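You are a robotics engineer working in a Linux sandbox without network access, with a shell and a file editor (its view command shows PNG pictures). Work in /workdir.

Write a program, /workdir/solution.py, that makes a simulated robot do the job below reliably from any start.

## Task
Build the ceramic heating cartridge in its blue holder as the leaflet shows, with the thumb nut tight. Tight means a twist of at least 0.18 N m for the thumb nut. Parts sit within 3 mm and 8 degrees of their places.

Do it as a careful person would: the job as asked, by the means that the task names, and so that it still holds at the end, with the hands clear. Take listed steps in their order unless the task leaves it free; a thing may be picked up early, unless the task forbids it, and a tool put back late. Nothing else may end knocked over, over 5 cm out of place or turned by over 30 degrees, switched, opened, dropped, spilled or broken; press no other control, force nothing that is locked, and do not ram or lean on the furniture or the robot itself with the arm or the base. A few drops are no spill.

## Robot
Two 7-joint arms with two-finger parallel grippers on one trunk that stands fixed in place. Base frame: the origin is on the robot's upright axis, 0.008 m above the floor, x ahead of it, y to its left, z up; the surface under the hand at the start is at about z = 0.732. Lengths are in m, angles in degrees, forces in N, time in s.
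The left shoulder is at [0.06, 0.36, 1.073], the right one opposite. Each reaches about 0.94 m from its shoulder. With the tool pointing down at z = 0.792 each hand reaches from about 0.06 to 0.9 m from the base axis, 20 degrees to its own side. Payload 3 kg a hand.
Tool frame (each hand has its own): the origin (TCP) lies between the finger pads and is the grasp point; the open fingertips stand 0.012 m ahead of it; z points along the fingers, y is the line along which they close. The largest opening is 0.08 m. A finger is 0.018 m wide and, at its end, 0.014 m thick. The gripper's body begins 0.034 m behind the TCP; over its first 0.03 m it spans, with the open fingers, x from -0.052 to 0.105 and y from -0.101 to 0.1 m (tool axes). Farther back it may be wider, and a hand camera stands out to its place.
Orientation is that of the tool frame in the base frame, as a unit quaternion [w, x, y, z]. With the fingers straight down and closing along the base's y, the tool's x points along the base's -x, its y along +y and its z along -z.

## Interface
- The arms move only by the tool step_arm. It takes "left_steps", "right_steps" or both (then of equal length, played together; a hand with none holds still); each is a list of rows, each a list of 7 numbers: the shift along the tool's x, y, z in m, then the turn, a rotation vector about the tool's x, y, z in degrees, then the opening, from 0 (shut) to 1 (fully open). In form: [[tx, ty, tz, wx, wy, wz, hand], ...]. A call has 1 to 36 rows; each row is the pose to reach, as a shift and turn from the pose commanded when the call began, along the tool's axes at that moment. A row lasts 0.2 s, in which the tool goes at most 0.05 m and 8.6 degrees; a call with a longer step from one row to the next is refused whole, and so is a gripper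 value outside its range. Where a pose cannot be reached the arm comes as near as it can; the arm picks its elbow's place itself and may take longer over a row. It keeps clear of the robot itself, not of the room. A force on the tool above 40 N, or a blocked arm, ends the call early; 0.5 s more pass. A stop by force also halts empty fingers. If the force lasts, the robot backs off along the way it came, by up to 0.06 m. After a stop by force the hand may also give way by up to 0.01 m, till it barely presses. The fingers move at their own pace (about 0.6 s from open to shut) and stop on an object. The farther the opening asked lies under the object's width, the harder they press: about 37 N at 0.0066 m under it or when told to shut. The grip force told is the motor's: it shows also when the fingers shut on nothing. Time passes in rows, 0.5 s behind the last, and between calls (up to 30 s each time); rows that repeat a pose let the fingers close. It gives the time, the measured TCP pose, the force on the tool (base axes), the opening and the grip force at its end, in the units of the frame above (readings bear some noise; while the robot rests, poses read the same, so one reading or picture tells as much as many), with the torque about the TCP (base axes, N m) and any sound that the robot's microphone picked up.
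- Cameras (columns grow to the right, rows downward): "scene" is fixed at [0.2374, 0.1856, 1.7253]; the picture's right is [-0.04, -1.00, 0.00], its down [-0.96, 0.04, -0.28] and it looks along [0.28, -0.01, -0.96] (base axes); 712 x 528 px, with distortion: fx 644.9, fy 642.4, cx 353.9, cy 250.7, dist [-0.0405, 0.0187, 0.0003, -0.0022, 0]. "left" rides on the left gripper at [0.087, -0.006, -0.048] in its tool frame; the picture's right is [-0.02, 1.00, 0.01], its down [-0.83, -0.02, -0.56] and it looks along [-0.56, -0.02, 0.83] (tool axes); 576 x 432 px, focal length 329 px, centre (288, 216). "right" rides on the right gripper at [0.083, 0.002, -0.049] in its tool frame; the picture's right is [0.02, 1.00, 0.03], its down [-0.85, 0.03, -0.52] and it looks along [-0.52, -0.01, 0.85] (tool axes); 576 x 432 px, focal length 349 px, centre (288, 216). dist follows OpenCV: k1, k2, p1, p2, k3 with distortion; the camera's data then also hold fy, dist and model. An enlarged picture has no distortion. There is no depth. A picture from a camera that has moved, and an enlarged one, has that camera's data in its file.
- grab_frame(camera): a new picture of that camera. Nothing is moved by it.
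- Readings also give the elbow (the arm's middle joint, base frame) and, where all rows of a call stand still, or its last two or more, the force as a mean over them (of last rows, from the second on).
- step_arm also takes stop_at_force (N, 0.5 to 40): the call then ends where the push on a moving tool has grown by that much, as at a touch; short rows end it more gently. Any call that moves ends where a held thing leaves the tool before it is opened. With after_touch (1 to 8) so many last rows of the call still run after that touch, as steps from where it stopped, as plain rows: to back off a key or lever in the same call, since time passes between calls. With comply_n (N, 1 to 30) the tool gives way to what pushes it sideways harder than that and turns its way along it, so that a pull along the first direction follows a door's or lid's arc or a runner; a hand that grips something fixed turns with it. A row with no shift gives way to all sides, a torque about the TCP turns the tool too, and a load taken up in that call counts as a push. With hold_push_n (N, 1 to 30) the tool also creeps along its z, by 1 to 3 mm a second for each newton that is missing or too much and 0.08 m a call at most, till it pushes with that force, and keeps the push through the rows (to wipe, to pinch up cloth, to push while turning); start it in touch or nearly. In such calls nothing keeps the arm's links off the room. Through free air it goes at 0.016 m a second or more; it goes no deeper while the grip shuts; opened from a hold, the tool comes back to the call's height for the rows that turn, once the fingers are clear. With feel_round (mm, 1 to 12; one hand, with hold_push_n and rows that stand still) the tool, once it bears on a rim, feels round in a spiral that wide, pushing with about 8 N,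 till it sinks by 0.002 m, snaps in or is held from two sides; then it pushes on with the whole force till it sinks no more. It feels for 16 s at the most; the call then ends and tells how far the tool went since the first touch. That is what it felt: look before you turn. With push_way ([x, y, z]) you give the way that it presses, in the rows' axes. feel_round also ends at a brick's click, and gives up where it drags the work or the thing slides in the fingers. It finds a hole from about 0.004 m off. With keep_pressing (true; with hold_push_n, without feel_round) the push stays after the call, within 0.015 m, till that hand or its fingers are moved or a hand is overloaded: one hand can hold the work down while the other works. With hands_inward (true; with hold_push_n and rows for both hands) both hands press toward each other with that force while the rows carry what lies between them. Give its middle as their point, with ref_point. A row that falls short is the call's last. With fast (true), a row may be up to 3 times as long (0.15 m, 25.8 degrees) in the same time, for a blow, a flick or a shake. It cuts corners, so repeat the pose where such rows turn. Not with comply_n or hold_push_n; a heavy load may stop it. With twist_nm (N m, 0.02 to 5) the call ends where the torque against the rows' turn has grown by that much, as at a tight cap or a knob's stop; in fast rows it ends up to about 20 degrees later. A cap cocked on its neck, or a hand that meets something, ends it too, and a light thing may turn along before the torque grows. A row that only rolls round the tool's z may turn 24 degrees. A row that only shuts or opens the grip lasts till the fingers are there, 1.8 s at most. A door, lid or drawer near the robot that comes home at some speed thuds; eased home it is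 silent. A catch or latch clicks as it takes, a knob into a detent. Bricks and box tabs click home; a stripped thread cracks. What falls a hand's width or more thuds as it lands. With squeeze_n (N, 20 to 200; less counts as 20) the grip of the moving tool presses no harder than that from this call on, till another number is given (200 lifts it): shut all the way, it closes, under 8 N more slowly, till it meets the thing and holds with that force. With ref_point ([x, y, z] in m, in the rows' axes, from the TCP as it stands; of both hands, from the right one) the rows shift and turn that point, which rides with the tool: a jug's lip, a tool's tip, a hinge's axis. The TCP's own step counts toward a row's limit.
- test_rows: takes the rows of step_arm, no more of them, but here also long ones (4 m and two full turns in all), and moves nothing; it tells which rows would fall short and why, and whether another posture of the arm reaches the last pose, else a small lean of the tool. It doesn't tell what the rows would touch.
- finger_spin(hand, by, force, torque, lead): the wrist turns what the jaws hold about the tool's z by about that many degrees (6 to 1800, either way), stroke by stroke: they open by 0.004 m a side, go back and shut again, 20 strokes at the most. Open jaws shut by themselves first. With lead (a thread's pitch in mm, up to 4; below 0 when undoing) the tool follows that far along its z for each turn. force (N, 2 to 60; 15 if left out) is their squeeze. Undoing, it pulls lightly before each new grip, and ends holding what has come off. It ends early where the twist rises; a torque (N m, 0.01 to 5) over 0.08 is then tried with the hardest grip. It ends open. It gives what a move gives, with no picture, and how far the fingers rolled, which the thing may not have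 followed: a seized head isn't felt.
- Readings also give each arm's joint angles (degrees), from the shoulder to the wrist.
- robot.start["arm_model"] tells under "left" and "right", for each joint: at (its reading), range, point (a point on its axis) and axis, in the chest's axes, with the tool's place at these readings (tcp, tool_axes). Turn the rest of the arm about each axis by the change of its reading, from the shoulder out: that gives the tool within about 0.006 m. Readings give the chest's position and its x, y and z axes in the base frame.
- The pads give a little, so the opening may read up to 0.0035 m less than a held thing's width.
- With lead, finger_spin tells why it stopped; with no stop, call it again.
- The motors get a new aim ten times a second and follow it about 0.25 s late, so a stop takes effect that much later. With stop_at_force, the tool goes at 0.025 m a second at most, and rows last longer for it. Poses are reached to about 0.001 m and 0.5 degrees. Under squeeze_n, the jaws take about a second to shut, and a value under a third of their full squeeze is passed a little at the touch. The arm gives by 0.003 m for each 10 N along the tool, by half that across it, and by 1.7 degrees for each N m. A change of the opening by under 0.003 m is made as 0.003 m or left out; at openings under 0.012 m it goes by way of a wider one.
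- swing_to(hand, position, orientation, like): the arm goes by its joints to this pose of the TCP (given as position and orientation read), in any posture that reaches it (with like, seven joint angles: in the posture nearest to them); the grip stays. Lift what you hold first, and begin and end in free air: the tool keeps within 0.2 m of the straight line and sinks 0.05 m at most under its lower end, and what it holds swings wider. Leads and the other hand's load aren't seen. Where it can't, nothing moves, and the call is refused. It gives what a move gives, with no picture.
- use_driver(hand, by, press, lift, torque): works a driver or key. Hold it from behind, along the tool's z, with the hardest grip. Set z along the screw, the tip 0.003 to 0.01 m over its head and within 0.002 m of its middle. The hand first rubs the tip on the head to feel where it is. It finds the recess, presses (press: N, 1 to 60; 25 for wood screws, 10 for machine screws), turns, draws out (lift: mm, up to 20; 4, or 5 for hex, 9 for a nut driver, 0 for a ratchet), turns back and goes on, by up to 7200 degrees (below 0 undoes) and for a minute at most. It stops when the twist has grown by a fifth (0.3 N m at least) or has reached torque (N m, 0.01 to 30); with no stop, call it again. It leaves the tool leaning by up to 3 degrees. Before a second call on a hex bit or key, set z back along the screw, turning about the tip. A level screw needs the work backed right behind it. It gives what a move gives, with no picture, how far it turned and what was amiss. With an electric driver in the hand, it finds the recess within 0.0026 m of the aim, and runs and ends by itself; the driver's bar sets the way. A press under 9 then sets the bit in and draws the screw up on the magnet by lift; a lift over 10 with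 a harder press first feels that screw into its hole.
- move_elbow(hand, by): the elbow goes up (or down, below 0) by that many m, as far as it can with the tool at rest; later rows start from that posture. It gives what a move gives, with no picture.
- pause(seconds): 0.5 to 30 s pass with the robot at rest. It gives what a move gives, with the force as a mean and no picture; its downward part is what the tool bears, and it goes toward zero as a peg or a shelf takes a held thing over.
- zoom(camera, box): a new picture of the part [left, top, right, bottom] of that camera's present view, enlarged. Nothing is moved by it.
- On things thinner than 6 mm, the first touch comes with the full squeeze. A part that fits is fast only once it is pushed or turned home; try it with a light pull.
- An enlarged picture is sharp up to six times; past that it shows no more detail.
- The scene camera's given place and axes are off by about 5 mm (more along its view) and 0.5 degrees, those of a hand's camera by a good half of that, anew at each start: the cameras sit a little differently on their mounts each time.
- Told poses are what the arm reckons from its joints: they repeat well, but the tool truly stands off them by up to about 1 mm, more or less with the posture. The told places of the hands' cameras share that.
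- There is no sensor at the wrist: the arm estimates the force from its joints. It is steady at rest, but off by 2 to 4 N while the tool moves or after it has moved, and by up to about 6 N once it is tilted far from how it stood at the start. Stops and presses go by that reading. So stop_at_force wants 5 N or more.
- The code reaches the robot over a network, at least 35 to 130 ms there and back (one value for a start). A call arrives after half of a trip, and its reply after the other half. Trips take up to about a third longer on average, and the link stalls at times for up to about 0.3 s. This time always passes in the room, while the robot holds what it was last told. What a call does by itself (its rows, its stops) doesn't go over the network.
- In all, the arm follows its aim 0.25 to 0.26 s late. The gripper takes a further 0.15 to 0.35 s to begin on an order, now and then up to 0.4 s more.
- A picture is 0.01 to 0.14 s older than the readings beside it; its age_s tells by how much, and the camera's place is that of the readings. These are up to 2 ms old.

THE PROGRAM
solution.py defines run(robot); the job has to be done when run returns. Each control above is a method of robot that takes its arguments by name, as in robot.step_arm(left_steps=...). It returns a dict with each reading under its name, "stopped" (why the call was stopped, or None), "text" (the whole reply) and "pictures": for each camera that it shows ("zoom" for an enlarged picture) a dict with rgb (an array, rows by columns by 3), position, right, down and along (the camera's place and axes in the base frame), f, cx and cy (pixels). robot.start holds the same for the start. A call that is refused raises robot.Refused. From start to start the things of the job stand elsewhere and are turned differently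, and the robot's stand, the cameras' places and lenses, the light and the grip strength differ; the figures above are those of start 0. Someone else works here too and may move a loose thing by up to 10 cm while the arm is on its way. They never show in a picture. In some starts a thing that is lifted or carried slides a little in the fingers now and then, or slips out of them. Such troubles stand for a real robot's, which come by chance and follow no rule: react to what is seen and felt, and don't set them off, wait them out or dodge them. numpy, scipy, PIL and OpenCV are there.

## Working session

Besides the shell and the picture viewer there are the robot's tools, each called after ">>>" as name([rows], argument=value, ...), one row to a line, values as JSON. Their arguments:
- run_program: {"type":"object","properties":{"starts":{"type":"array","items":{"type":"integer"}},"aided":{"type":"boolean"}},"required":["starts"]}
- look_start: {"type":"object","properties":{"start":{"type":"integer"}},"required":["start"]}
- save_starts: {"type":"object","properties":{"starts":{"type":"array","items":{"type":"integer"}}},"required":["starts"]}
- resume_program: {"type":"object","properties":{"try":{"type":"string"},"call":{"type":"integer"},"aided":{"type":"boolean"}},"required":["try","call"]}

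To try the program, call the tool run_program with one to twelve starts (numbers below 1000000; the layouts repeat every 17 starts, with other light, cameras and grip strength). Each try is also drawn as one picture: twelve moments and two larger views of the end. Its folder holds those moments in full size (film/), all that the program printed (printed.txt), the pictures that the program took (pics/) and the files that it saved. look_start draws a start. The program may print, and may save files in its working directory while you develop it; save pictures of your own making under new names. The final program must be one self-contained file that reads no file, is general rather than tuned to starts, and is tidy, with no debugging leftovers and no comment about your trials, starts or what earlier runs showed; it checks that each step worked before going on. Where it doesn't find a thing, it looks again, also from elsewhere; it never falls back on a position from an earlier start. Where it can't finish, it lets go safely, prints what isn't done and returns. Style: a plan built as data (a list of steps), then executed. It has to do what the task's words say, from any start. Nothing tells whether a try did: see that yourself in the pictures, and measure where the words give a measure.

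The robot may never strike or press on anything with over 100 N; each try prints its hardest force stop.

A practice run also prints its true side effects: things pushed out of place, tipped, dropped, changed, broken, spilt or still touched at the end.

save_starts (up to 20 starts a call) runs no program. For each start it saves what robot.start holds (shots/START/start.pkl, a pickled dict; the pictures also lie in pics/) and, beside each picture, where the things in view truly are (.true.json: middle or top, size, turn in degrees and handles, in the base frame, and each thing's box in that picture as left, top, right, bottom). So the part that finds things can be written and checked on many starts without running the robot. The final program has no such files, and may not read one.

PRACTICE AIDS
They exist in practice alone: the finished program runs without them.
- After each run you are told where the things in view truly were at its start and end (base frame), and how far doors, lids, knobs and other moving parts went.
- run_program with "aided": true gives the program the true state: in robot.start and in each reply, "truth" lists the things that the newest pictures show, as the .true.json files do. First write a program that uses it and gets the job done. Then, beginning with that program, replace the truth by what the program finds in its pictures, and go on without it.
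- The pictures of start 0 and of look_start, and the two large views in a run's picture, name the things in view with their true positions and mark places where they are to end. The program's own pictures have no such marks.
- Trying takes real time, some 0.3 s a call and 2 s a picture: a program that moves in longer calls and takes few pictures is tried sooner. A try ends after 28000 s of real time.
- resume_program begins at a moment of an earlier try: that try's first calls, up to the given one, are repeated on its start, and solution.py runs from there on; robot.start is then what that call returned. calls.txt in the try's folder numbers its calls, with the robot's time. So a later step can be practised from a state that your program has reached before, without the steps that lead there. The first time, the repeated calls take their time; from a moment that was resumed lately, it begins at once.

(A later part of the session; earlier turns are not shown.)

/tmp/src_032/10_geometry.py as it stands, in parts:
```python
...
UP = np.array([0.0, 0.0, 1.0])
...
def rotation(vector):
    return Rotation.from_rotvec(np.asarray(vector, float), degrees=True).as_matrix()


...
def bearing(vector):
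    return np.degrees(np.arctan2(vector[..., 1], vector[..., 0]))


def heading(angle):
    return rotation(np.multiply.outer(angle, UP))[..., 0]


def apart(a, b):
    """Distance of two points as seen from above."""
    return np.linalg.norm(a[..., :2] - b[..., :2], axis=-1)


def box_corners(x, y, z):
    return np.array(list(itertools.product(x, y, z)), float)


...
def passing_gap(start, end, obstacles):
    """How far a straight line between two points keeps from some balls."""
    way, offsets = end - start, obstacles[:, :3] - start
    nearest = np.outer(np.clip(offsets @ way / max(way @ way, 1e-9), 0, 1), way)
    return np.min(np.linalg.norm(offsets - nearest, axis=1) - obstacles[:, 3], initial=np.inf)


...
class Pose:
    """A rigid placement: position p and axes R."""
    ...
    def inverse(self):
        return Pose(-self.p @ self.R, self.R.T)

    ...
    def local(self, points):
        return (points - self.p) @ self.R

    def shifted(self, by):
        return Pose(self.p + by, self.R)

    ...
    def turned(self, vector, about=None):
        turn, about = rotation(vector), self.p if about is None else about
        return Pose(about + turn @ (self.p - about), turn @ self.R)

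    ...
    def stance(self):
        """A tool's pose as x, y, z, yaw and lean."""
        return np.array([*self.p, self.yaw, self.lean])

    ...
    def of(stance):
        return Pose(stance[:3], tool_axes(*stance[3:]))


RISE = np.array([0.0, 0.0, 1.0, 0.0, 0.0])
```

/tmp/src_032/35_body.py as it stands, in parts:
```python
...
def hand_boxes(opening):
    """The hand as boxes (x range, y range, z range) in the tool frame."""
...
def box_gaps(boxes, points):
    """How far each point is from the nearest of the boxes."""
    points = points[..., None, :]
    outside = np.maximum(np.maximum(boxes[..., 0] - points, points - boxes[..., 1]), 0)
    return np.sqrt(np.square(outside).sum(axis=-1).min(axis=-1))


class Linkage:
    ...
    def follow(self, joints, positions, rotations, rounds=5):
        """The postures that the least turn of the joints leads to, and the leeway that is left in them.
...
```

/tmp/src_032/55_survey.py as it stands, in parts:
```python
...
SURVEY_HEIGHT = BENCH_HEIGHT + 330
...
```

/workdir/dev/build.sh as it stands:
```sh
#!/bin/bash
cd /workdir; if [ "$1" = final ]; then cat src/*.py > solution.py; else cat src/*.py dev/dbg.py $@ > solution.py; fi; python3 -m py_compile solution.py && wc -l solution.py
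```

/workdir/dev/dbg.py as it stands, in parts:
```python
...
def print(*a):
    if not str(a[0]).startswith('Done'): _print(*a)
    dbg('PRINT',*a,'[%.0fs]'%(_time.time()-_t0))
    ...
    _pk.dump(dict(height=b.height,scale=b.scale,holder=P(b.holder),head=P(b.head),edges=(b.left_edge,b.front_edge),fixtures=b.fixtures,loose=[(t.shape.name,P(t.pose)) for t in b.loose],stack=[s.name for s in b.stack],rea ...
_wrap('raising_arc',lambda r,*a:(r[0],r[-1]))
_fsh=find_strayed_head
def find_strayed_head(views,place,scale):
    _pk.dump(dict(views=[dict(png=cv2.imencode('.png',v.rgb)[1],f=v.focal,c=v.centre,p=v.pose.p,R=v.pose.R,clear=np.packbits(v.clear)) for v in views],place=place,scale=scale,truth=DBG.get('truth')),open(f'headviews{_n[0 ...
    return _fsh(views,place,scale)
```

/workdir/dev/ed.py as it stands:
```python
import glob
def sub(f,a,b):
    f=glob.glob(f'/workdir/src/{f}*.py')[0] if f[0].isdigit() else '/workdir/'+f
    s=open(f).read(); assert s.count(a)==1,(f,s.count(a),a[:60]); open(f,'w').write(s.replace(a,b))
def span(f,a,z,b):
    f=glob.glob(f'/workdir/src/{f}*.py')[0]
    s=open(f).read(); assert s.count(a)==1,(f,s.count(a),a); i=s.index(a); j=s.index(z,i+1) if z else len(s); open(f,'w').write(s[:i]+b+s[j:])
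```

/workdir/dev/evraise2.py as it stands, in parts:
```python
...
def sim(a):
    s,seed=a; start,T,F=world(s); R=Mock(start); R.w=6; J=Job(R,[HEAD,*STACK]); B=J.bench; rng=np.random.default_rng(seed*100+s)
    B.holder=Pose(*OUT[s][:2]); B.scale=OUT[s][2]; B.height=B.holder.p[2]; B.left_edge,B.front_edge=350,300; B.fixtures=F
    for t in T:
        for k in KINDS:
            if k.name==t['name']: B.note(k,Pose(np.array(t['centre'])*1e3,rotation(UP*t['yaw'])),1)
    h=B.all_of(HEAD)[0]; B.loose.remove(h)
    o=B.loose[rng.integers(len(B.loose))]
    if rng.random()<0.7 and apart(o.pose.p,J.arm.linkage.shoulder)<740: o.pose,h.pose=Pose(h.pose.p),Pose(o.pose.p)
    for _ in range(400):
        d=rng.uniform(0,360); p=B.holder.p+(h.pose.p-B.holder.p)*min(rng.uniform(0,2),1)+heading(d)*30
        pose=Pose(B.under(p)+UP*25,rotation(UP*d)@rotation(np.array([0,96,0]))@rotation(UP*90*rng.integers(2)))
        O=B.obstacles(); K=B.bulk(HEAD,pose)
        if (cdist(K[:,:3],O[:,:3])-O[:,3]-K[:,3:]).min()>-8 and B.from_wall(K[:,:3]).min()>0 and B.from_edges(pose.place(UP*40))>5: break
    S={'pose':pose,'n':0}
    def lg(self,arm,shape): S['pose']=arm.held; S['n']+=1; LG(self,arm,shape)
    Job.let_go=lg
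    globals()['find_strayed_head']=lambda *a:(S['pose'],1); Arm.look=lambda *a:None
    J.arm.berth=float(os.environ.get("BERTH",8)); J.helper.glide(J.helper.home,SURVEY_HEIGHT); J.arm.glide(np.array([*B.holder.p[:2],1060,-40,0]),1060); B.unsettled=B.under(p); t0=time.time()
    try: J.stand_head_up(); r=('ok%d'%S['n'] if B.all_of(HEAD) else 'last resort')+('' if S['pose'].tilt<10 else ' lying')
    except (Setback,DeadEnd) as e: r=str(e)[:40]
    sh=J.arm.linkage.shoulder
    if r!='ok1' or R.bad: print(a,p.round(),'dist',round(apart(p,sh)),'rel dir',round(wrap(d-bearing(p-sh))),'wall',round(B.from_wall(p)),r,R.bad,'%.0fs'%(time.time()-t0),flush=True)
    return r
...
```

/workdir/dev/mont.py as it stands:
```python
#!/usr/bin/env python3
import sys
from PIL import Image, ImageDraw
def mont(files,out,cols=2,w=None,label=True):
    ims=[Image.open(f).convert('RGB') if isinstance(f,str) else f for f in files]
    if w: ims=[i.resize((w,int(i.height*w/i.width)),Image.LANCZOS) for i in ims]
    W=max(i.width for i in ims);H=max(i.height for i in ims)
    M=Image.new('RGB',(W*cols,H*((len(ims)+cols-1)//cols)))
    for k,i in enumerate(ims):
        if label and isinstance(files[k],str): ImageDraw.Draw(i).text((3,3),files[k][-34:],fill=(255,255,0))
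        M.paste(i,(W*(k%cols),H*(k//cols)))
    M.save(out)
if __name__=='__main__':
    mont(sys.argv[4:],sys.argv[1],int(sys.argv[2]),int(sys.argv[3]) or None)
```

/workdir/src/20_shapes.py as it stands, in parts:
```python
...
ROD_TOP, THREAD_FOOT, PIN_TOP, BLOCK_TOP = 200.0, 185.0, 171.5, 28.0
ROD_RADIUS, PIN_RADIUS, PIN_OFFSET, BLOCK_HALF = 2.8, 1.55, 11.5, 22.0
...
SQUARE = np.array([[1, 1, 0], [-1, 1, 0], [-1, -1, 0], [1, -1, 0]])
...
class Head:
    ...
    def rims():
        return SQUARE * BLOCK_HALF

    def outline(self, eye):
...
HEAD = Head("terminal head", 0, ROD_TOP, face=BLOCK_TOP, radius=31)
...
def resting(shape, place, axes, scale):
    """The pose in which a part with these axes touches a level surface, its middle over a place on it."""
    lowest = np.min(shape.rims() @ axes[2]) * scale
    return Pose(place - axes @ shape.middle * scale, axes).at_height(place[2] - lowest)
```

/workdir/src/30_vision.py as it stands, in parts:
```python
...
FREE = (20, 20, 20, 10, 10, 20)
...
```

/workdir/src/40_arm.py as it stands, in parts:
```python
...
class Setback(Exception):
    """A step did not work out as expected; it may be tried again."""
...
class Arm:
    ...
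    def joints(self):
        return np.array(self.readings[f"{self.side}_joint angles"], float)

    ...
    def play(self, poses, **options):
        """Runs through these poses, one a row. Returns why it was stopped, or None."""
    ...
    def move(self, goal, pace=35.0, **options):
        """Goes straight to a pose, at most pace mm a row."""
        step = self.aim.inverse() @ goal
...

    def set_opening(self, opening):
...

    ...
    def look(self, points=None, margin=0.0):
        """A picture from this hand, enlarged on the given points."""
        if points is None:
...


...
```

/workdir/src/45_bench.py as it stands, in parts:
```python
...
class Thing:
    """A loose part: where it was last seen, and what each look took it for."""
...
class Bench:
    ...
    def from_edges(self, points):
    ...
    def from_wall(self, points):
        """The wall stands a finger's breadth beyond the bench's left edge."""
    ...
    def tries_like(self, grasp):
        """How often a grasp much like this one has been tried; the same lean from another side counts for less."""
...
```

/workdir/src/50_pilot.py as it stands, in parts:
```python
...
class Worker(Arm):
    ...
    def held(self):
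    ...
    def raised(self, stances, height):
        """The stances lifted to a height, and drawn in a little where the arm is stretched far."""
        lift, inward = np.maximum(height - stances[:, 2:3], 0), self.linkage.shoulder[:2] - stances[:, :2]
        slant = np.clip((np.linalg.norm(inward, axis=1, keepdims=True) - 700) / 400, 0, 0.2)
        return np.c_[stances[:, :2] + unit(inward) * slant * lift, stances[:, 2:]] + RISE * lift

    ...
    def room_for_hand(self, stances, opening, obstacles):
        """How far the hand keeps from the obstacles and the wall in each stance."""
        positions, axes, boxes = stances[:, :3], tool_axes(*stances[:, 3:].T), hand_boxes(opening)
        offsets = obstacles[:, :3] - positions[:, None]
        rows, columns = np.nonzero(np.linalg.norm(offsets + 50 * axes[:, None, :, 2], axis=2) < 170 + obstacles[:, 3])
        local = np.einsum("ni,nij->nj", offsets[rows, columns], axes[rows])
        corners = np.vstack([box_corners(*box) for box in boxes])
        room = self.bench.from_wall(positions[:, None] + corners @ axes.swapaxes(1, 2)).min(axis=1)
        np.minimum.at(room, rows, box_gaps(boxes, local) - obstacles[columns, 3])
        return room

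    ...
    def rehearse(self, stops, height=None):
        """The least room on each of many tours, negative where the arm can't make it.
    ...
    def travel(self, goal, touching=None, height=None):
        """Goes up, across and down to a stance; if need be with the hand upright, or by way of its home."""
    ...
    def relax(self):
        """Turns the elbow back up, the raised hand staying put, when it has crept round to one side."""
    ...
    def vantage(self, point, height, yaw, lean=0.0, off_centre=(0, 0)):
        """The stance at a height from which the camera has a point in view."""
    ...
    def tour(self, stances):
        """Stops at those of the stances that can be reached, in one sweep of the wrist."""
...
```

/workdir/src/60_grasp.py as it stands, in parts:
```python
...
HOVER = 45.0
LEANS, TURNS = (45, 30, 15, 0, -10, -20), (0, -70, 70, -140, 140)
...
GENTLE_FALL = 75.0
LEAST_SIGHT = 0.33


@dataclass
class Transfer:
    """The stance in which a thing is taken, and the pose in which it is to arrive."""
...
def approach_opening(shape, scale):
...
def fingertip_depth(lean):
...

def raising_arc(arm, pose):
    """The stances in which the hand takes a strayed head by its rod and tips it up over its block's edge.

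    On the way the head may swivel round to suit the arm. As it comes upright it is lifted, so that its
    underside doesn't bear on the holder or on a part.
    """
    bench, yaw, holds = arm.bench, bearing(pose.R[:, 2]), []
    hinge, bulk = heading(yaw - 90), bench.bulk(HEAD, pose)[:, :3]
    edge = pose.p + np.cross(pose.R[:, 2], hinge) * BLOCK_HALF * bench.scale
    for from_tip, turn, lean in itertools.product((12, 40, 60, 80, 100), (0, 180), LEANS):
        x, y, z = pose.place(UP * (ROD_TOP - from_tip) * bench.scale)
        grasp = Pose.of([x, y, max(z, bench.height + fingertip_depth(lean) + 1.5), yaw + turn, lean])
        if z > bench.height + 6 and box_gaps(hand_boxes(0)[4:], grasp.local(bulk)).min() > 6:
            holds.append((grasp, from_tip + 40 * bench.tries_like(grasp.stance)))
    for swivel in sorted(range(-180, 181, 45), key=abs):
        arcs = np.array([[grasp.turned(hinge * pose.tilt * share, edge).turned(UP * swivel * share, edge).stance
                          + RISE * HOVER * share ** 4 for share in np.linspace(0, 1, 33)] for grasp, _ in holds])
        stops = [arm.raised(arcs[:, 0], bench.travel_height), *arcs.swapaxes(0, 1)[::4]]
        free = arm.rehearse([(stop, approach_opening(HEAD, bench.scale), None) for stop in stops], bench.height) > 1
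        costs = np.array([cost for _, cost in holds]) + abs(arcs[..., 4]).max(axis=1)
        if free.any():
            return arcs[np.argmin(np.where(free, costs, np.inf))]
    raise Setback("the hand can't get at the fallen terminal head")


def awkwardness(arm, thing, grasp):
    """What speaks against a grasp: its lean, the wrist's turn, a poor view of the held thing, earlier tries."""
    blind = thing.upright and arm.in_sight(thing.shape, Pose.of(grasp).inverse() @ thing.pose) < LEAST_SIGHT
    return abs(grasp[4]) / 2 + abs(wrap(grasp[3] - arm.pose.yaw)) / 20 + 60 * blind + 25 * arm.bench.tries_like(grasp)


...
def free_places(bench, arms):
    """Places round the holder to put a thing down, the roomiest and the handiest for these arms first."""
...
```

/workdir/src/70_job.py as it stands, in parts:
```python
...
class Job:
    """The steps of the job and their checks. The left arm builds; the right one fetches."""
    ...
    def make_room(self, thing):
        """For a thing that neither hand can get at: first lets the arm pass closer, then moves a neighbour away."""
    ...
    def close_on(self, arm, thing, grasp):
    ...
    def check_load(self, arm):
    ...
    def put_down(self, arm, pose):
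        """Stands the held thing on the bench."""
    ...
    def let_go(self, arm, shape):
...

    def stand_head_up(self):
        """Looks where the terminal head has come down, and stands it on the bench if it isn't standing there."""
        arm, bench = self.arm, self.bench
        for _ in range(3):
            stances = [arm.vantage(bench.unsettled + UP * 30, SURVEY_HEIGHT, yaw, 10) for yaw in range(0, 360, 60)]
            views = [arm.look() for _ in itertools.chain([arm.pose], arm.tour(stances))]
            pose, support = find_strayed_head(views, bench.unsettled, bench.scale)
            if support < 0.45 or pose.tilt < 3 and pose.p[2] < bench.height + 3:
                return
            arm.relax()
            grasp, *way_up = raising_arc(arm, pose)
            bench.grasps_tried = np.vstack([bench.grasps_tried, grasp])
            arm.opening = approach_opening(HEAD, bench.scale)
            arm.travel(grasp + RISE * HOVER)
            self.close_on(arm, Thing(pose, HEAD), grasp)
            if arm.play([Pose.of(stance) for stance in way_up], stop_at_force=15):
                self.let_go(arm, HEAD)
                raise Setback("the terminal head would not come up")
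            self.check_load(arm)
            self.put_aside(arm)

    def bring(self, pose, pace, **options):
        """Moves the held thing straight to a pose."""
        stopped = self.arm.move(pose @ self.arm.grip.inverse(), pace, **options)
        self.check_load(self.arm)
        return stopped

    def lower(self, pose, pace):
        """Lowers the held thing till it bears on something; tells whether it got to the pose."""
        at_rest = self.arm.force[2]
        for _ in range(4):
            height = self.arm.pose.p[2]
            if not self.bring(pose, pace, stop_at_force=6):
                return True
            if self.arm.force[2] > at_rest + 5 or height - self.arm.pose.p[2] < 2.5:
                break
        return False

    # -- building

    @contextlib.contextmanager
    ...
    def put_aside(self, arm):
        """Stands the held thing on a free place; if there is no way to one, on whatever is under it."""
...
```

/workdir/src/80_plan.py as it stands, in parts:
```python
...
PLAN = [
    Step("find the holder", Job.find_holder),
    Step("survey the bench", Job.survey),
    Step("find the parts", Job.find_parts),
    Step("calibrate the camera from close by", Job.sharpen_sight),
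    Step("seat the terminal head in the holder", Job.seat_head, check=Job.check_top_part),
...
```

```bash
cd /workdir && cp -r src dev/src_060 && cat > /tmp/e1.py <<'E'
exec(open('/workdir/dev/ed.py').read())
span('60','def raising_arc','def awkwardness','''def rod_grasps(pose, levels, bench):
    """The tool poses in which the fingers could take a strayed head at these levels of its rod."""
    yaw, bulk = bearing(pose.R[:, 2]), bench.bulk(HEAD, pose)[:, :3]
    for level, turn, lean in itertools.product(levels, (0, 180), LEANS):
        x, y, z = pose.place(UP * level * bench.scale)
        grasp = Pose.of([x, y, max(z, bench.height + fingertip_depth(lean) + 1.5), yaw + turn, lean])
        if z > bench.height + 6 and box_gaps(hand_boxes(0)[4:], grasp.local(bulk)).min() > 6:
            yield grasp


def raising_arc(arm, pose, most_swivel=180):
    """The stances in which the hand takes a strayed head by its rod and tips it up over its block's edge, or None.

    On the way the head may swivel round to suit the arm. As it comes upright it is lifted, so that its
    underside doesn't bear on the holder or on a part.
    """
    bench, hinge = arm.bench, heading(bearing(pose.R[:, 2]) - 90)
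    edge = pose.p + np.cross(pose.R[:, 2], hinge) * BLOCK_HALF * bench.scale
    holds = list(rod_grasps(pose, RAISING_LEVELS, bench))
    costs = np.array([40 * bench.tries_like(grasp.stance) - pose.local(grasp.p)[2] for grasp in holds])
    for swivel in sorted(range(-most_swivel, most_swivel + 1, 45), key=abs) if holds else ():
        arcs = np.array([[grasp.turned(hinge * pose.tilt * share, edge).turned(UP * swivel * share, edge).stance
                          + RISE * HOVER * share ** 4 for share in np.linspace(0, 1, 33)] for grasp in holds])
        stops = [arm.raised(arcs[:, 0] + RISE * HOVER, bench.travel_height), arcs[:, 0] + RISE * HOVER,
                 *arcs.swapaxes(0, 1)[::4], arcs[:, -1] - RISE * HOVER]
        free = arm.rehearse([(stop, approach_opening(HEAD, bench.scale), None) for stop in stops], bench.height) > 1
        if free.any():
            return arcs[np.argmin(np.where(free, costs + abs(arcs[..., 4]).max(axis=1), np.inf))]
    return None


def plan_shift(arm, head, raiser):
    """A way to lift a lying head near its balance point and lay it where an arm can tip it up, or None."""
    bench, pose, obstacles = arm.bench, head.pose, arm.bench.obstacles()
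    opening = approach_opening(HEAD, bench.scale)

    def room(*stances):
        return arm.rehearse([(stance + RISE * lift, opening, None) for stance in stances for lift in (HOVER, 0, HOVER)])

    holds = np.array([grasp.stance for grasp in rod_grasps(pose, CARRYING_LEVELS, bench)])
    holds = holds[room(holds) > 1]
    for place, across in itertools.product(free_places(bench, {arm, raiser}), (-90, 90, -120, 120, -60, 60)):
        turn = bearing(place - raiser.linkage.shoulder) + across - bearing(pose.R[:, 2])
        arrival = resting(HEAD, place, rotation(UP * turn) @ pose.R, bench.scale)
        ends = arrival.place(np.outer([0, ROD_TOP], UP) * bench.scale)
        if len(holds) and min(passing_gap(*ends, obstacles), *bench.from_edges(ends)) > 20:
            rooms = room(holds, np.array([(arrival @ pose.inverse() @ Pose.of(hold)).stance for hold in holds]))
            if rooms.max() > 1 and raising_arc(raiser, arrival, most_swivel=0) is not None:
                return Transfer(head, holds[np.argmax(np.minimum(rooms, 10) - abs(holds[:, 4]) / 50)], arrival)
    return None


''')
sub('60','LEAST_SIGHT = 0.33\n','LEAST_SIGHT = 0.33\nRAISING_LEVELS, CARRYING_LEVELS = (188, 160, 140, 120, 100), (45, 60, 75, 90)  # along the head, from its underside\n')
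span('70','    def stand_head_up','    def bring','''    def stand_head_up(self):
        """Looks where the terminal head has come down, and stands it on the bench if it isn't standing there."""
        arm, bench = self.arm, self.bench
        for _ in range(4):
            stances = [arm.vantage(bench.unsettled + UP * 30, SURVEY_HEIGHT, yaw, 10) for yaw in range(0, 360, 60)]
            views = [arm.look() for _ in itertools.chain([arm.pose], arm.tour(stances))]
            pose, support = find_strayed_head(views, bench.unsettled, bench.scale)
            if support < 0.45 or pose.tilt < 3 and pose.p[2] < bench.height + 3:
                return
            bench.loose = [thing for thing in bench.loose if thing.shape is not HEAD]
            arm.relax()
            head = Thing(pose, HEAD)
            if not (self.tip_up(head) or self.shift(head)):
                self.make_room(head)

    def tip_up(self, head):
        """Tips the strayed head up where it is and stands it on a free place; tells whether there is a way."""
        arm, way_up = self.arm, raising_arc(self.arm, head.pose)
        if way_up is None:
            return False
        self.seize(arm, head, way_up[0])
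        if arm.play([Pose.of(stance) for stance in way_up[1:]], stop_at_force=15):
            self.let_go(arm, HEAD)
            raise Setback("the terminal head would not come up")
        self.check_load(arm)
        self.put_aside(arm)
        return True

    def shift(self, head):
        """Carries the head, if it lies, to a handier place; tells whether there is a way."""
        for arm in (self.arm, self.helper) if head.pose.tilt > 70 else ():
            arm.partner.travel(arm.partner.home)
            if transfer := plan_shift(arm, head, self.arm):
                self.seize(arm, head, transfer.grasp)
                arm.move(arm.aim.shifted(UP * HOVER), 12)
                self.check_load(arm)
                self.put_down(arm, transfer.arrival)
                self.bench.loose.remove(head)
                self.helper.travel(self.helper.home)
                return True
        return False

    def seize(self, arm, head, grasp):
        self.bench.grasps_tried = np.vstack([self.bench.grasps_tried, grasp])
        arm.opening = approach_opening(HEAD, self.bench.scale)
        arm.travel(grasp + RISE * HOVER)
        self.close_on(arm, head, grasp)

''')
sub('50','''"""The stances lifted to a height, and drawn in a little where the arm is stretched far."""''','''"""The stances lifted to a height, on a slant where the arm is folded tight or stretched far."""''')
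sub('50','slant = np.clip((np.linalg.norm(inward, axis=1, keepdims=True) - 700) / 400, 0, 0.2)','slant = np.interp(np.linalg.norm(inward, axis=1, keepdims=True), (200, 320, 700, 780), (-0.4, 0, 0, 0.2))')
sub('50','''"""How far the hand keeps from the obstacles and the wall in each stance."""''','''"""How far the hand keeps from the obstacles and the wall, and its camera from the bench, in each stance."""''')
sub('50','''        corners = np.vstack([box_corners(*box) for box in boxes])
        room = self.bench.from_wall(positions[:, None] + corners @ axes.swapaxes(1, 2)).min(axis=1)
''','''        corners = positions[:, None] + np.vstack([box_corners(*box) for box in boxes]) @ axes.swapaxes(1, 2)
        room = np.c_[self.bench.from_wall(corners), corners[:, -8:, 2] - self.bench.height].min(axis=1)
''')
E
python3 /tmp/e1.py && cat dev/lib.py | head -20 && sed -i "s/    globals()\['find_strayed_head'\]/    Job.confirm=lambda *a:True; Job.check_grip=lambda *a:None; Job.check_load=lambda *a:None; globals()['calibrate']=lambda arm,shape,pose,*a:(pose,1)\n&/; s/def lg(self,arm,shape): S\['pose'\]=arm.held;/def lg(self,arm,shape): S['pose']=arm.held if shape is HEAD else S['pose'];/" dev/evraise2.py && dev/build.sh final && time OMP_NUM_THREADS=1 timeout 570 python3 dev/evraise2.py 1 2 3 4 5 6
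```

```text
import glob,pickle,sys,time
exec(''.join(open(f).read() for f in sorted(glob.glob('/workdir/src/*.py'))))
from PIL import Image
KINDS=(HEAD,SEGMENT,END_PIECE,SPACER,NUT,WASHER)
sys.path.insert(0,'/workdir/dev')
from mont import mont
np.set_printoptions(precision=2,suppress=True,linewidth=200)
Pose.__repr__=lambda s:f"<{s.p.round(2)} yaw {s.yaw:.1f} z {s.R[:,2].round(3)}>"
def data(s): return pickle.load(open(sorted(glob.glob(f'/workdir/runs/*_start{s}/data.pkl'))[-1],'rb'))
def mkview(rec,err=None):
    pic,p,R,w=rec[:4]; v=View(pic,camera_pose(pic)@(err or Pose())); P=Pose(p,R)
    for side in (-1,1):
        inner=side*(w/2-.5)
        v.hide(P.place(np.vstack([box_corners((-10,10),(inner,inner+side*16),(-9,13)),box_corners((-12,12),(inner+side*8,inner+side*30),(-36,))])))
    return v
def overlay(view,shape,pose,scale,text='',im=None):
    if im is None: im=np.clip(view.rgb*(1.3 if view.rgb.mean()<90 else 1),0,255).astype(np.uint8)
    P,_=view.outline(shape,pose,scale)
    for u,s in zip(view.project(P),view.shows(P)):
        if np.abs(u).max()<5000: cv2.circle(im,tuple(np.round(u).astype(int).tolist()),1,(0,255,0) if s else (255,0,0),-1)
2099 solution.py
(10, 1) [596. 369. 751.] dist 536 rel dir 85 wall 218 ok2 0 4s
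(12, 1) [377. 245. 738.] dist 337 rel dir 101 wall 314 ok2 0 5s
(16, 1) [784. 134. 734.] dist 759 rel dir 89 wall 273 ok2 0 3s
(14, 1) [444. 302. 744.] dist 388 rel dir 165 wall 246 ok2 0 6s
(22, 1) [672. -70. 754.] dist 748 rel dir -29 wall 591 last resort 0 3s
(21, 1) [647. 467. 734.] dist 597 rel dir -157 wall 109 ok2 0 5s
(24, 1) [736. 315. 747.] dist 678 rel dir -7 wall 79 neither hand can get at the terminal hea 0 3s
(10, 2) [426. 437. 751.] dist 374 rel dir 137 wall 134 ok2 0 2s
(12, 2) [375. 462. 738.] dist 331 rel dir 156 wall 97 neither hand can get at the terminal hea 0 2s
(13, 2) [644. 430. 750.] dist 588 rel dir 136 wall 161 ok2 0 3s
(17, 2) [611. 378. 733.] dist 551 rel dir 5 wall 192 ok2 0 4s
(22, 2) [661. 263. 754.] dist 609 rel dir -91 wall 260 neither hand can get at the terminal hea 0 3s
(21, 2) [567. 449. 734.] dist 514 rel dir -45 wall 127 ok2 0 5s
(10, 3) [313. 319. 751.] dist 256 rel dir -109 wall 242 ok2 0 3s
(25, 2) [724. 136. 727.] dist 701 rel dir -79 wall 299 neither hand can get at the terminal hea 0 6s
(13, 3) [400. 288. 750.] dist 347 rel dir -129 wall 307 ok2 0 4s
(18, 3) [458. 308. 740.] dist 402 rel dir 171 wall 340 ok2 0 5s
(26, 3) [565. 377. 749.] dist 505 rel dir -49 wall 234 ok2 0 3s
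(10, 4) [362. 310. 751.] dist 307 rel dir -43 wall 255 ok2 0 3s
(15, 4) [615. 583. 744.] dist 598 rel dir -81 wall 147 ok2 0 3s
(16, 4) [457. 180. 734.] dist 435 rel dir 115 wall 273 ok2 0 6s
(24, 4) [744. 134. 747.] dist 720 rel dir 69 wall 256 ok2 0 3s
(25, 4) [591. 291. 727.] dist 536 rel dir 43 wall 160 ok2 0 3s
(26, 4) [690. 277. 749.] dist 635 rel dir -68 wall 351 ok2 0 3s
(13, 5) [412. 218. 750.] dist 380 rel dir -147 wall 377 ok2 0 4s
(12, 5) [449. 217. 738.] dist 415 rel dir -163 wall 348 ok3 0 9s
(17, 5) [705.  63. 733.] dist 710 rel dir 25 wall 510 ok2 0 3s
(18, 5) [459. 310. 740.] dist 402 rel dir 167 wall 338 ok2 0 5s
(22, 5) [603.  83. 754.] dist 610 rel dir 22 wall 446 ok2 0 4s
(23, 5) [500. 475. 743.] dist 455 rel dir 109 wall 203 last resort lying 0 8s
(26, 5) [729. 536. 749.] dist 691 rel dir -113 wall 100 neither hand can get at the terminal hea 0 3s
(10, 6) [625. 380. 751.] dist 565 rel dir 4 wall 210 ok2 0 4s
(11, 6) [393. 546. 743.] dist 381 rel dir 137 wall 161 ok2 0 4s
(17, 6) [693.  39. 733.] dist 710 rel dir -25 wall 533 ok2 0 3s
(18, 6) [651. 382. 740.] dist 591 rel dir 90 wall 304 ok2 0 4s
(16, 6) [772.  76. 734.] dist 766 rel dir -75 wall 332 ok2 0 7s
(21, 6) [655. 335. 734.] dist 595 rel dir -46 wall 241 ok2 0 2s
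(25, 6) [746. 266. 727.] dist 692 rel dir 55 wall 168 ok2 0 3s
(26, 6) [573. 495. 749.] dist 530 rel dir 19 wall 119 neither hand can get at the terminal hea 0 3s
Counter({'ok1': 63, 'ok2': 30, 'neither hand can get at the terminal hea': 6, 'last resort': 1, 'ok3': 1, 'last resort lying': 1})
real	1m55.437s
user	3m46.781s
sys	0m0.947s
```

```bash
cd /workdir && cat > /tmp/t.py <<'E'
exec(open('/workdir/dev/evraise2.py').read().split("if __name__")[0])
ra=raising_arc
def raising_arc(arm,pose,most_swivel=180):
    r=ra(arm,pose,most_swivel); print('  arc',most_swivel,pose,'from',arm.pose.stance.round(),arm.joints.round(),None if r is None else (r[0].round(),r[-1].round())); return r
ps=plan_shift
def plan_shift(arm,head,raiser):
    b=arm.bench; H=np.array([g.stance for g in rod_grasps(head.pose,CARRYING_LEVELS,b)])
    print('  hand room',arm.room_for_hand(H,38,b.obstacles()).max().round(1),'reh',arm.rehearse([(H+RISE*HOVER,38,None),(H,38,None)]).max().round(1),'places',len(free_places(b,{arm,raiser})))
    r=ps(arm,head,raiser); print('  shift',arm.side,r and (r.grasp,r.arrival)); return r
for a in sys.argv[1:]: print(a); sim(tuple(map(int,a.split(','))))
E
OMP_NUM_THREADS=1 python3 /tmp/t.py 23,5 12,5 25,2 22,2 22,1 12,2 26,5 26,6
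```

```text
23,5
  arc 180 <[500.38 474.97 768.31] yaw 123.7 z [-0.55  0.83 -0.1 ]> from [ 540.  407. 1062.  120.   10.] [-27. -13.  18. 135.  16.  55. 102.] None
  hand room 37.6 reh 23.3 places 28
  arc 0 <[659.01 420.88 765.26] yaw 95.8 z [-0.1   0.99 -0.1 ]> from [ 540.  407. 1062.  120.   10.] [-27. -13.  18. 135.  16.  55. 102.] (array([645., 560., 759., -84., -20.]), array([662., 388., 928., -84.,  76.]))
  shift left (array([475.5 , 512.35, 763.59, -56.35,  -0.  ]), <[659.01 420.88 765.26] yaw 95.8 z [-0.1   0.99 -0.1 ]>)
  arc 180 <[659.01 420.88 763.76] yaw 95.8 z [-0.1   0.99 -0.1 ]> from [ 620.  352. 1062.   60.   10.] [ -3.   5.   1. 112.   9.  68.  54.] None
  hand room 29.2 reh 28.9 places 28
  arc 0 <[659.01 420.88 765.26] yaw 95.8 z [-0.1   0.99 -0.1 ]> from [ 620.  352. 1062.   60.   10.] [ -3.   5.   1. 112.   9.  68.  54.] (array([645., 560., 759., -84., -20.]), array([662., 388., 928., -84.,  76.]))
  shift left (array([654.47, 465.55, 759.04,  95.8 ,  -0.  ]), <[659.01 420.88 765.26] yaw 95.8 z [-0.1   0.99 -0.1 ]>)
  arc 180 <[659.01 420.88 763.76] yaw 95.8 z [-0.1   0.99 -0.1 ]> from [ 738.  421. 1062. -180.   10.] [ -19.   19.   15.   98.   -5.   54. -182.] None
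  hand room 29.2 reh 28.9 places 28
  arc 0 <[659.01 420.88 765.26] yaw 95.8 z [-0.1   0.99 -0.1 ]> from [ 738.  421. 1062. -180.   10.] [ -19.   19.   15.   98.   -5.   54. -182.] (array([645., 560., 759., -84., -20.]), array([662., 388., 928., -84.,  76.]))
  shift left (array([654.47, 465.55, 759.04,  95.8 ,  -0.  ]), <[659.01 420.88 765.26] yaw 95.8 z [-0.1   0.99 -0.1 ]>)
  arc 180 <[659.01 420.88 763.76] yaw 95.8 z [-0.1   0.99 -0.1 ]> from [ 738.  421. 1062. -180.   10.] [  -7.   18.    1.   98.    1.   54. -186.] None
  hand room 29.2 reh 28.9 places 28
  arc 0 <[659.01 420.88 765.26] yaw 95.8 z [-0.1   0.99 -0.1 ]> from [ 738.  421. 1062. -180.   10.] [  -7.   18.    1.   98.    1.   54. -186.] (array([645., 560., 759., -84., -20.]), array([662., 388., 928., -84.,  76.]))
  shift left (array([654.47, 465.55, 759.04,  95.8 ,  -0.  ]), <[659.01 420.88 765.26] yaw 95.8 z [-0.1   0.99 -0.1 ]>)
(23, 5) [500. 475. 743.] dist 455 rel dir 109 wall 203 last resort lying 0 8s
12,5
  arc 180 <[449.36 217.13 762.9 ] yaw 87.2 z [-0.99  0.05 -0.1 ]> from [ 531.  217. 1062.  180.   10.] [  37.  -14.  -19.  137.  -11.   47. -155.] None
  hand room 48.1 reh 17.2 places 27
  arc 0 <[342.69  74.44 759.02] yaw -15.3 z [ 0.26  0.96 -0.1 ]> from [ 531.  217. 1062.  180.   10.] [  37.  -14.  -19.  137.  -11.   47. -155.] (array([ 378.,  204.,  751., -105.,   -0.]), array([ 335.,   46.,  917., -105.,   96.]))
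  shift left (array([391.83, 219.96, 756.85,  -2.81,  15.  ]), <[342.69  74.44 759.02] yaw -15.3 z [ 0.26  0.96 -0.1 ]>)
  arc 180 <[342.69  74.44 757.52] yaw -15.3 z [ 0.26  0.96 -0.1 ]> from [ 302.    4. 1062.   60.   10.] [ 49. -22.   4. 144.  13.  55. 105.] None
  hand room 52.8 reh 17.0 places 27
  arc 0 <[342.69  74.44 759.02] yaw -15.3 z [ 0.26  0.96 -0.1 ]> from [ 302.    4. 1062.   60.   10.] [ 49. -22.   4. 144.  13.  55. 105.] None
  arc 0 <[342.69  74.44 759.02] yaw 164.7 z [-0.26 -0.96 -0.1 ]> from [ 302.    4. 1062.   60.   10.] [ 49. -22.   4. 144.  13.  55. 105.] (array([ 307.,  -55.,  754., -105.,   45.]), array([ 351.,  106.,  917., -105.,  -51.]))
  shift left (array([365.48, 157.78, 751.4 ,  74.71,  -0.  ]), <[342.69  74.44 759.02] yaw 164.7 z [-0.26 -0.96 -0.1 ]>)
  arc 180 <[342.69  74.44 757.52] yaw 164.7 z [-0.26 -0.96 -0.1 ]> from [ 302.    4. 1062.   60.   10.] [ 36. -22.  16. 144.  19.  56. 101.] (array([ 312.,  -37.,  754., -105.,   45.]), array([ 351.,  106.,  896., -105.,  -51.]))
(12, 5) [449. 217. 738.] dist 415 rel dir -163 wall 348 ok3 0 9s
25,2
  arc 180 <[724.47 136.43 751.88] yaw -97.1 z [-0.12 -0.99 -0.1 ]> from [ 811.  136. 1062. -180.   10.] [  12.   41.    9.   62.  -10.   68. -159.] None
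  hand room -1.0 reh -1.0 places 22
  shift left None
  hand room -1.0 reh -1.4 places 22
  shift right None
  arc 180 <[724.47 136.43 751.88] yaw -97.1 z [-0.12 -0.99 -0.1 ]> from [ 811.  136. 1062.  180.   10.] [  10.   41.   11.   62.  -11.   68. -158.] None
  hand room -1.0 reh -1.0 places 22
  shift left None
  hand room -1.0 reh -1.4 places 22
  shift right None
(25, 2) [724. 136. 727.] dist 701 rel dir -79 wall 299 neither hand can get at the terminal hea 0 7s
22,2
  arc 180 <[660.79 263.46 778.6 ] yaw -100.0 z [-0.17 -0.98 -0.1 ]> from [ 624.  199. 1062.   60.   10.] [ 14.   9.  -1. 108.  11.  66.  69.] None
  hand room 0.9 reh 0.9 places 25
  shift left None
  hand room 0.9 reh -6.9 places 25
  shift right None
  arc 180 <[660.79 263.46 778.6 ] yaw -100.0 z [-0.17 -0.98 -0.1 ]> from [ 735.  263. 1062. -180.   10.] [  -4.   19.   14.   98.   -7.   54. -167.] None
  hand room 0.9 reh 0.9 places 25
  shift left None
  hand room 0.9 reh -6.9 places 25
  shift right None
(22, 2) [661. 263. 754.] dist 609 rel dir -91 wall 260 neither hand can get at the terminal hea 0 3s
22,1
  arc 180 <[672.21 -69.94 778.6 ] yaw -63.9 z [ 0.44 -0.89 -0.1 ]> from [ 709.   -5. 1062. -120.   10.] [ 28.  40.   6.  62. -14.  79. -84.] None
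  hand room 19.9 reh 16.4 places 22
  arc 0 <[470.17 -14.31 774.87] yaw 77.6 z [ 0.21  0.97 -0.1 ]> from [ 709.   -5. 1062. -120.   10.] [ 28.  40.   6.  62. -14.  79. -84.] (array([ 499.,  118.,  769., -102.,  -20.]), array([ 463.,  -46.,  934., -102.,   76.]))
  shift left (array([ 691.35, -108.99,  774.03,  116.12,   -0.  ]), <[470.17 -14.31 774.87] yaw 77.6 z [ 0.21  0.97 -0.1 ]>)
  arc 180 <[470.17 -14.31 773.37] yaw 77.6 z [ 0.21  0.97 -0.1 ]> from [ 433.  -79. 1062.   60.   10.] [ 44.   4.   3. 116.  11.  58. 101.] (array([ 495.,   99.,  769., -102.,  -20.]), array([ 463.,  -45.,  913., -102.,   76.]))
(22, 1) [672. -70. 754.] dist 748 rel dir -29 wall 591 last resort 0 3s
12,2
  arc 180 <[375.19 462.33 762.9 ] yaw 83.6 z [-0.99  0.11 -0.1 ]> from [ 416.  392. 1062.  120.   10.] [-26. -37.  16. 155.  22.  60.  96.] None
  hand room -9.7 reh -21.5 places 24
  shift left None
  hand room -9.7 reh -99.0 places 24
  shift right None
  arc 180 <[375.19 462.33 762.9 ] yaw 83.6 z [-0.99  0.11 -0.1 ]> from [ 416.  392. 1062.  120.   10.] [-25. -37.  15. 155.  22.  60.  97.] None
  hand room -9.7 reh -21.5 places 24
  shift left None
  hand room -9.7 reh -99.0 places 24
  shift right None
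(12, 2) [375. 462. 738.] dist 331 rel dir 156 wall 97 neither hand can get at the terminal hea 0 3s
26,5
  arc 180 <[728.6  536.32 773.92] yaw -98.4 z [-0.15 -0.98 -0.1 ]> from [ 767.  470. 1062.  120.   10.] [ -1.  30. -13.  80.  17.  69. 102.] None
  hand room 6.5 reh -3.2 places 25
  shift left None
  hand room 6.5 reh -99.0 places 25
  shift right None
  arc 180 <[728.6  536.32 773.92] yaw -98.4 z [-0.15 -0.98 -0.1 ]> from [ 767.  470. 1062.  120.   10.] [ -0.  30. -15.  80.  18.  69. 101.] None
  hand room 6.5 reh -3.2 places 25
  shift left None
  hand room 6.5 reh -99.0 places 25
  shift right None
(26, 5) [729. 536. 749.] dist 691 rel dir -113 wall 100 neither hand can get at the terminal hea 0 4s
26,6
  arc 180 <[573.03 494.53 773.92] yaw 33.4 z [ 0.83  0.55 -0.1 ]> from [ 535.  428. 1062.   60.   10.] [ -9.  -7.  -2. 127.   8.  67.  46.] None
  hand room 6.2 reh 0.4 places 26
  shift left None
  hand room 6.2 reh -100.6 places 26
  shift right None
  arc 180 <[573.03 494.53 773.92] yaw 33.4 z [ 0.83  0.55 -0.1 ]> from [ 535.  428. 1062.   60.   10.] [-10.  -7.  -1. 127.   8.  67.  46.] None
  hand room 6.2 reh 0.4 places 26
  shift left None
  hand room 6.2 reh -100.6 places 26
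  shift right None
(26, 6) [573. 495. 749.] dist 530 rel dir 19 wall 119 neither hand can get at the terminal hea 0 3s
```

```bash
cd /workdir && cat > /tmp/e2.py <<'E'
exec(open('/workdir/dev/ed.py').read())
sub('20','        return SQUARE * BLOCK_HALF\n','        return box_corners((-BLOCK_HALF, BLOCK_HALF), (-BLOCK_HALF, BLOCK_HALF), (0, BLOCK_TOP))\n')
sub('60','''    for place, across in itertools.product(free_places(bench, {arm, raiser}), (-90, 90, -120, 120, -60, 60)):
''','''    places = [place for place in free_places(bench, {arm, raiser}) if len(holds) and apart(place, pose.p) > 20]
    for place, across in itertools.product(places, (-90, 90, -120, 120, -60, 60)):
''')
sub('60','if len(holds) and min(passing_gap','if min(passing_gap')
E
python3 /tmp/e2.py
sed -i "s/_wrap('raising_arc',lambda r,\*a:(r\[0\],r\[-1\]))/_wrap('raising_arc',lambda r,*a:None if r is None else (r[0],r[-1]))\n_wrap('plan_shift',lambda r,arm,*a:(arm.side,r and (r.grasp,r.arrival)))/" dev/dbg.py
cat > dev/chaos5.py <<'E'

_lip=Job.lead_into_pocket; _ch={'done':False,'arc':False}
_cg=Job.check_grip
def _c5(self,arm,freedom=FREE):
    if not _ch['done']:
        _ch['done']=True; b=self.bench; rng=np.random.default_rng(int(arm.lens['f']*10)); base=arm.held.p; O=b.obstacles()
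        _ch['right']=apart(base,self.helper.linkage.shoulder)<740
        for _ in range(300):
            d=rng.uniform(0,360); e=base+heading(d)*22
            way=[arm.aim.turned(heading(d+90)*a,e) for a in np.linspace(3,42,12)]
            if passing_gap(base+UP*22,base+UP*8+heading(d)*230,O)>15 and b.from_wall(way[-1].p)>230 and b.from_edges(base+heading(d)*110)>0 and (cdist([way[-1].place(UP*-100)],b.fixtures[:,:3])-b.fixtures[:,3]).min()>130:
                q=arm.joints[None]
                for w in way: q,lw=arm.linkage.follow(q,w.p[None],w.R[None])
                if lw[0]>3: break
        else: print('no chaos'); return _cg(self,arm,freedom)
        s=arm.aim; arm.play(way); arm.set_opening(70); arm.move(arm.aim.shifted(UP*50),20); arm.move(s.shifted(UP*50),20); arm.set_opening(0); print('CHAOS',round(d),_ch['right'])
    return _cg(self,arm,freedom)
Job.check_grip=_c5
_tu=Job.tip_up
def _t5(self,head):
    if not _ch['arc']: _ch['arc']=True; return False
    return _tu(self,head)
Job.tip_up=_t5
_ps=plan_shift
def plan_shift(arm,*a):
    if _ch.pop('right',False): return None
    r=_ps(arm,*a); print('shift',arm.side,r and r.grasp.round()); return r
PLAN[5:]=[]
E
dev/build.sh dev/chaos5.py
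```

```text
2216 solution.py
```

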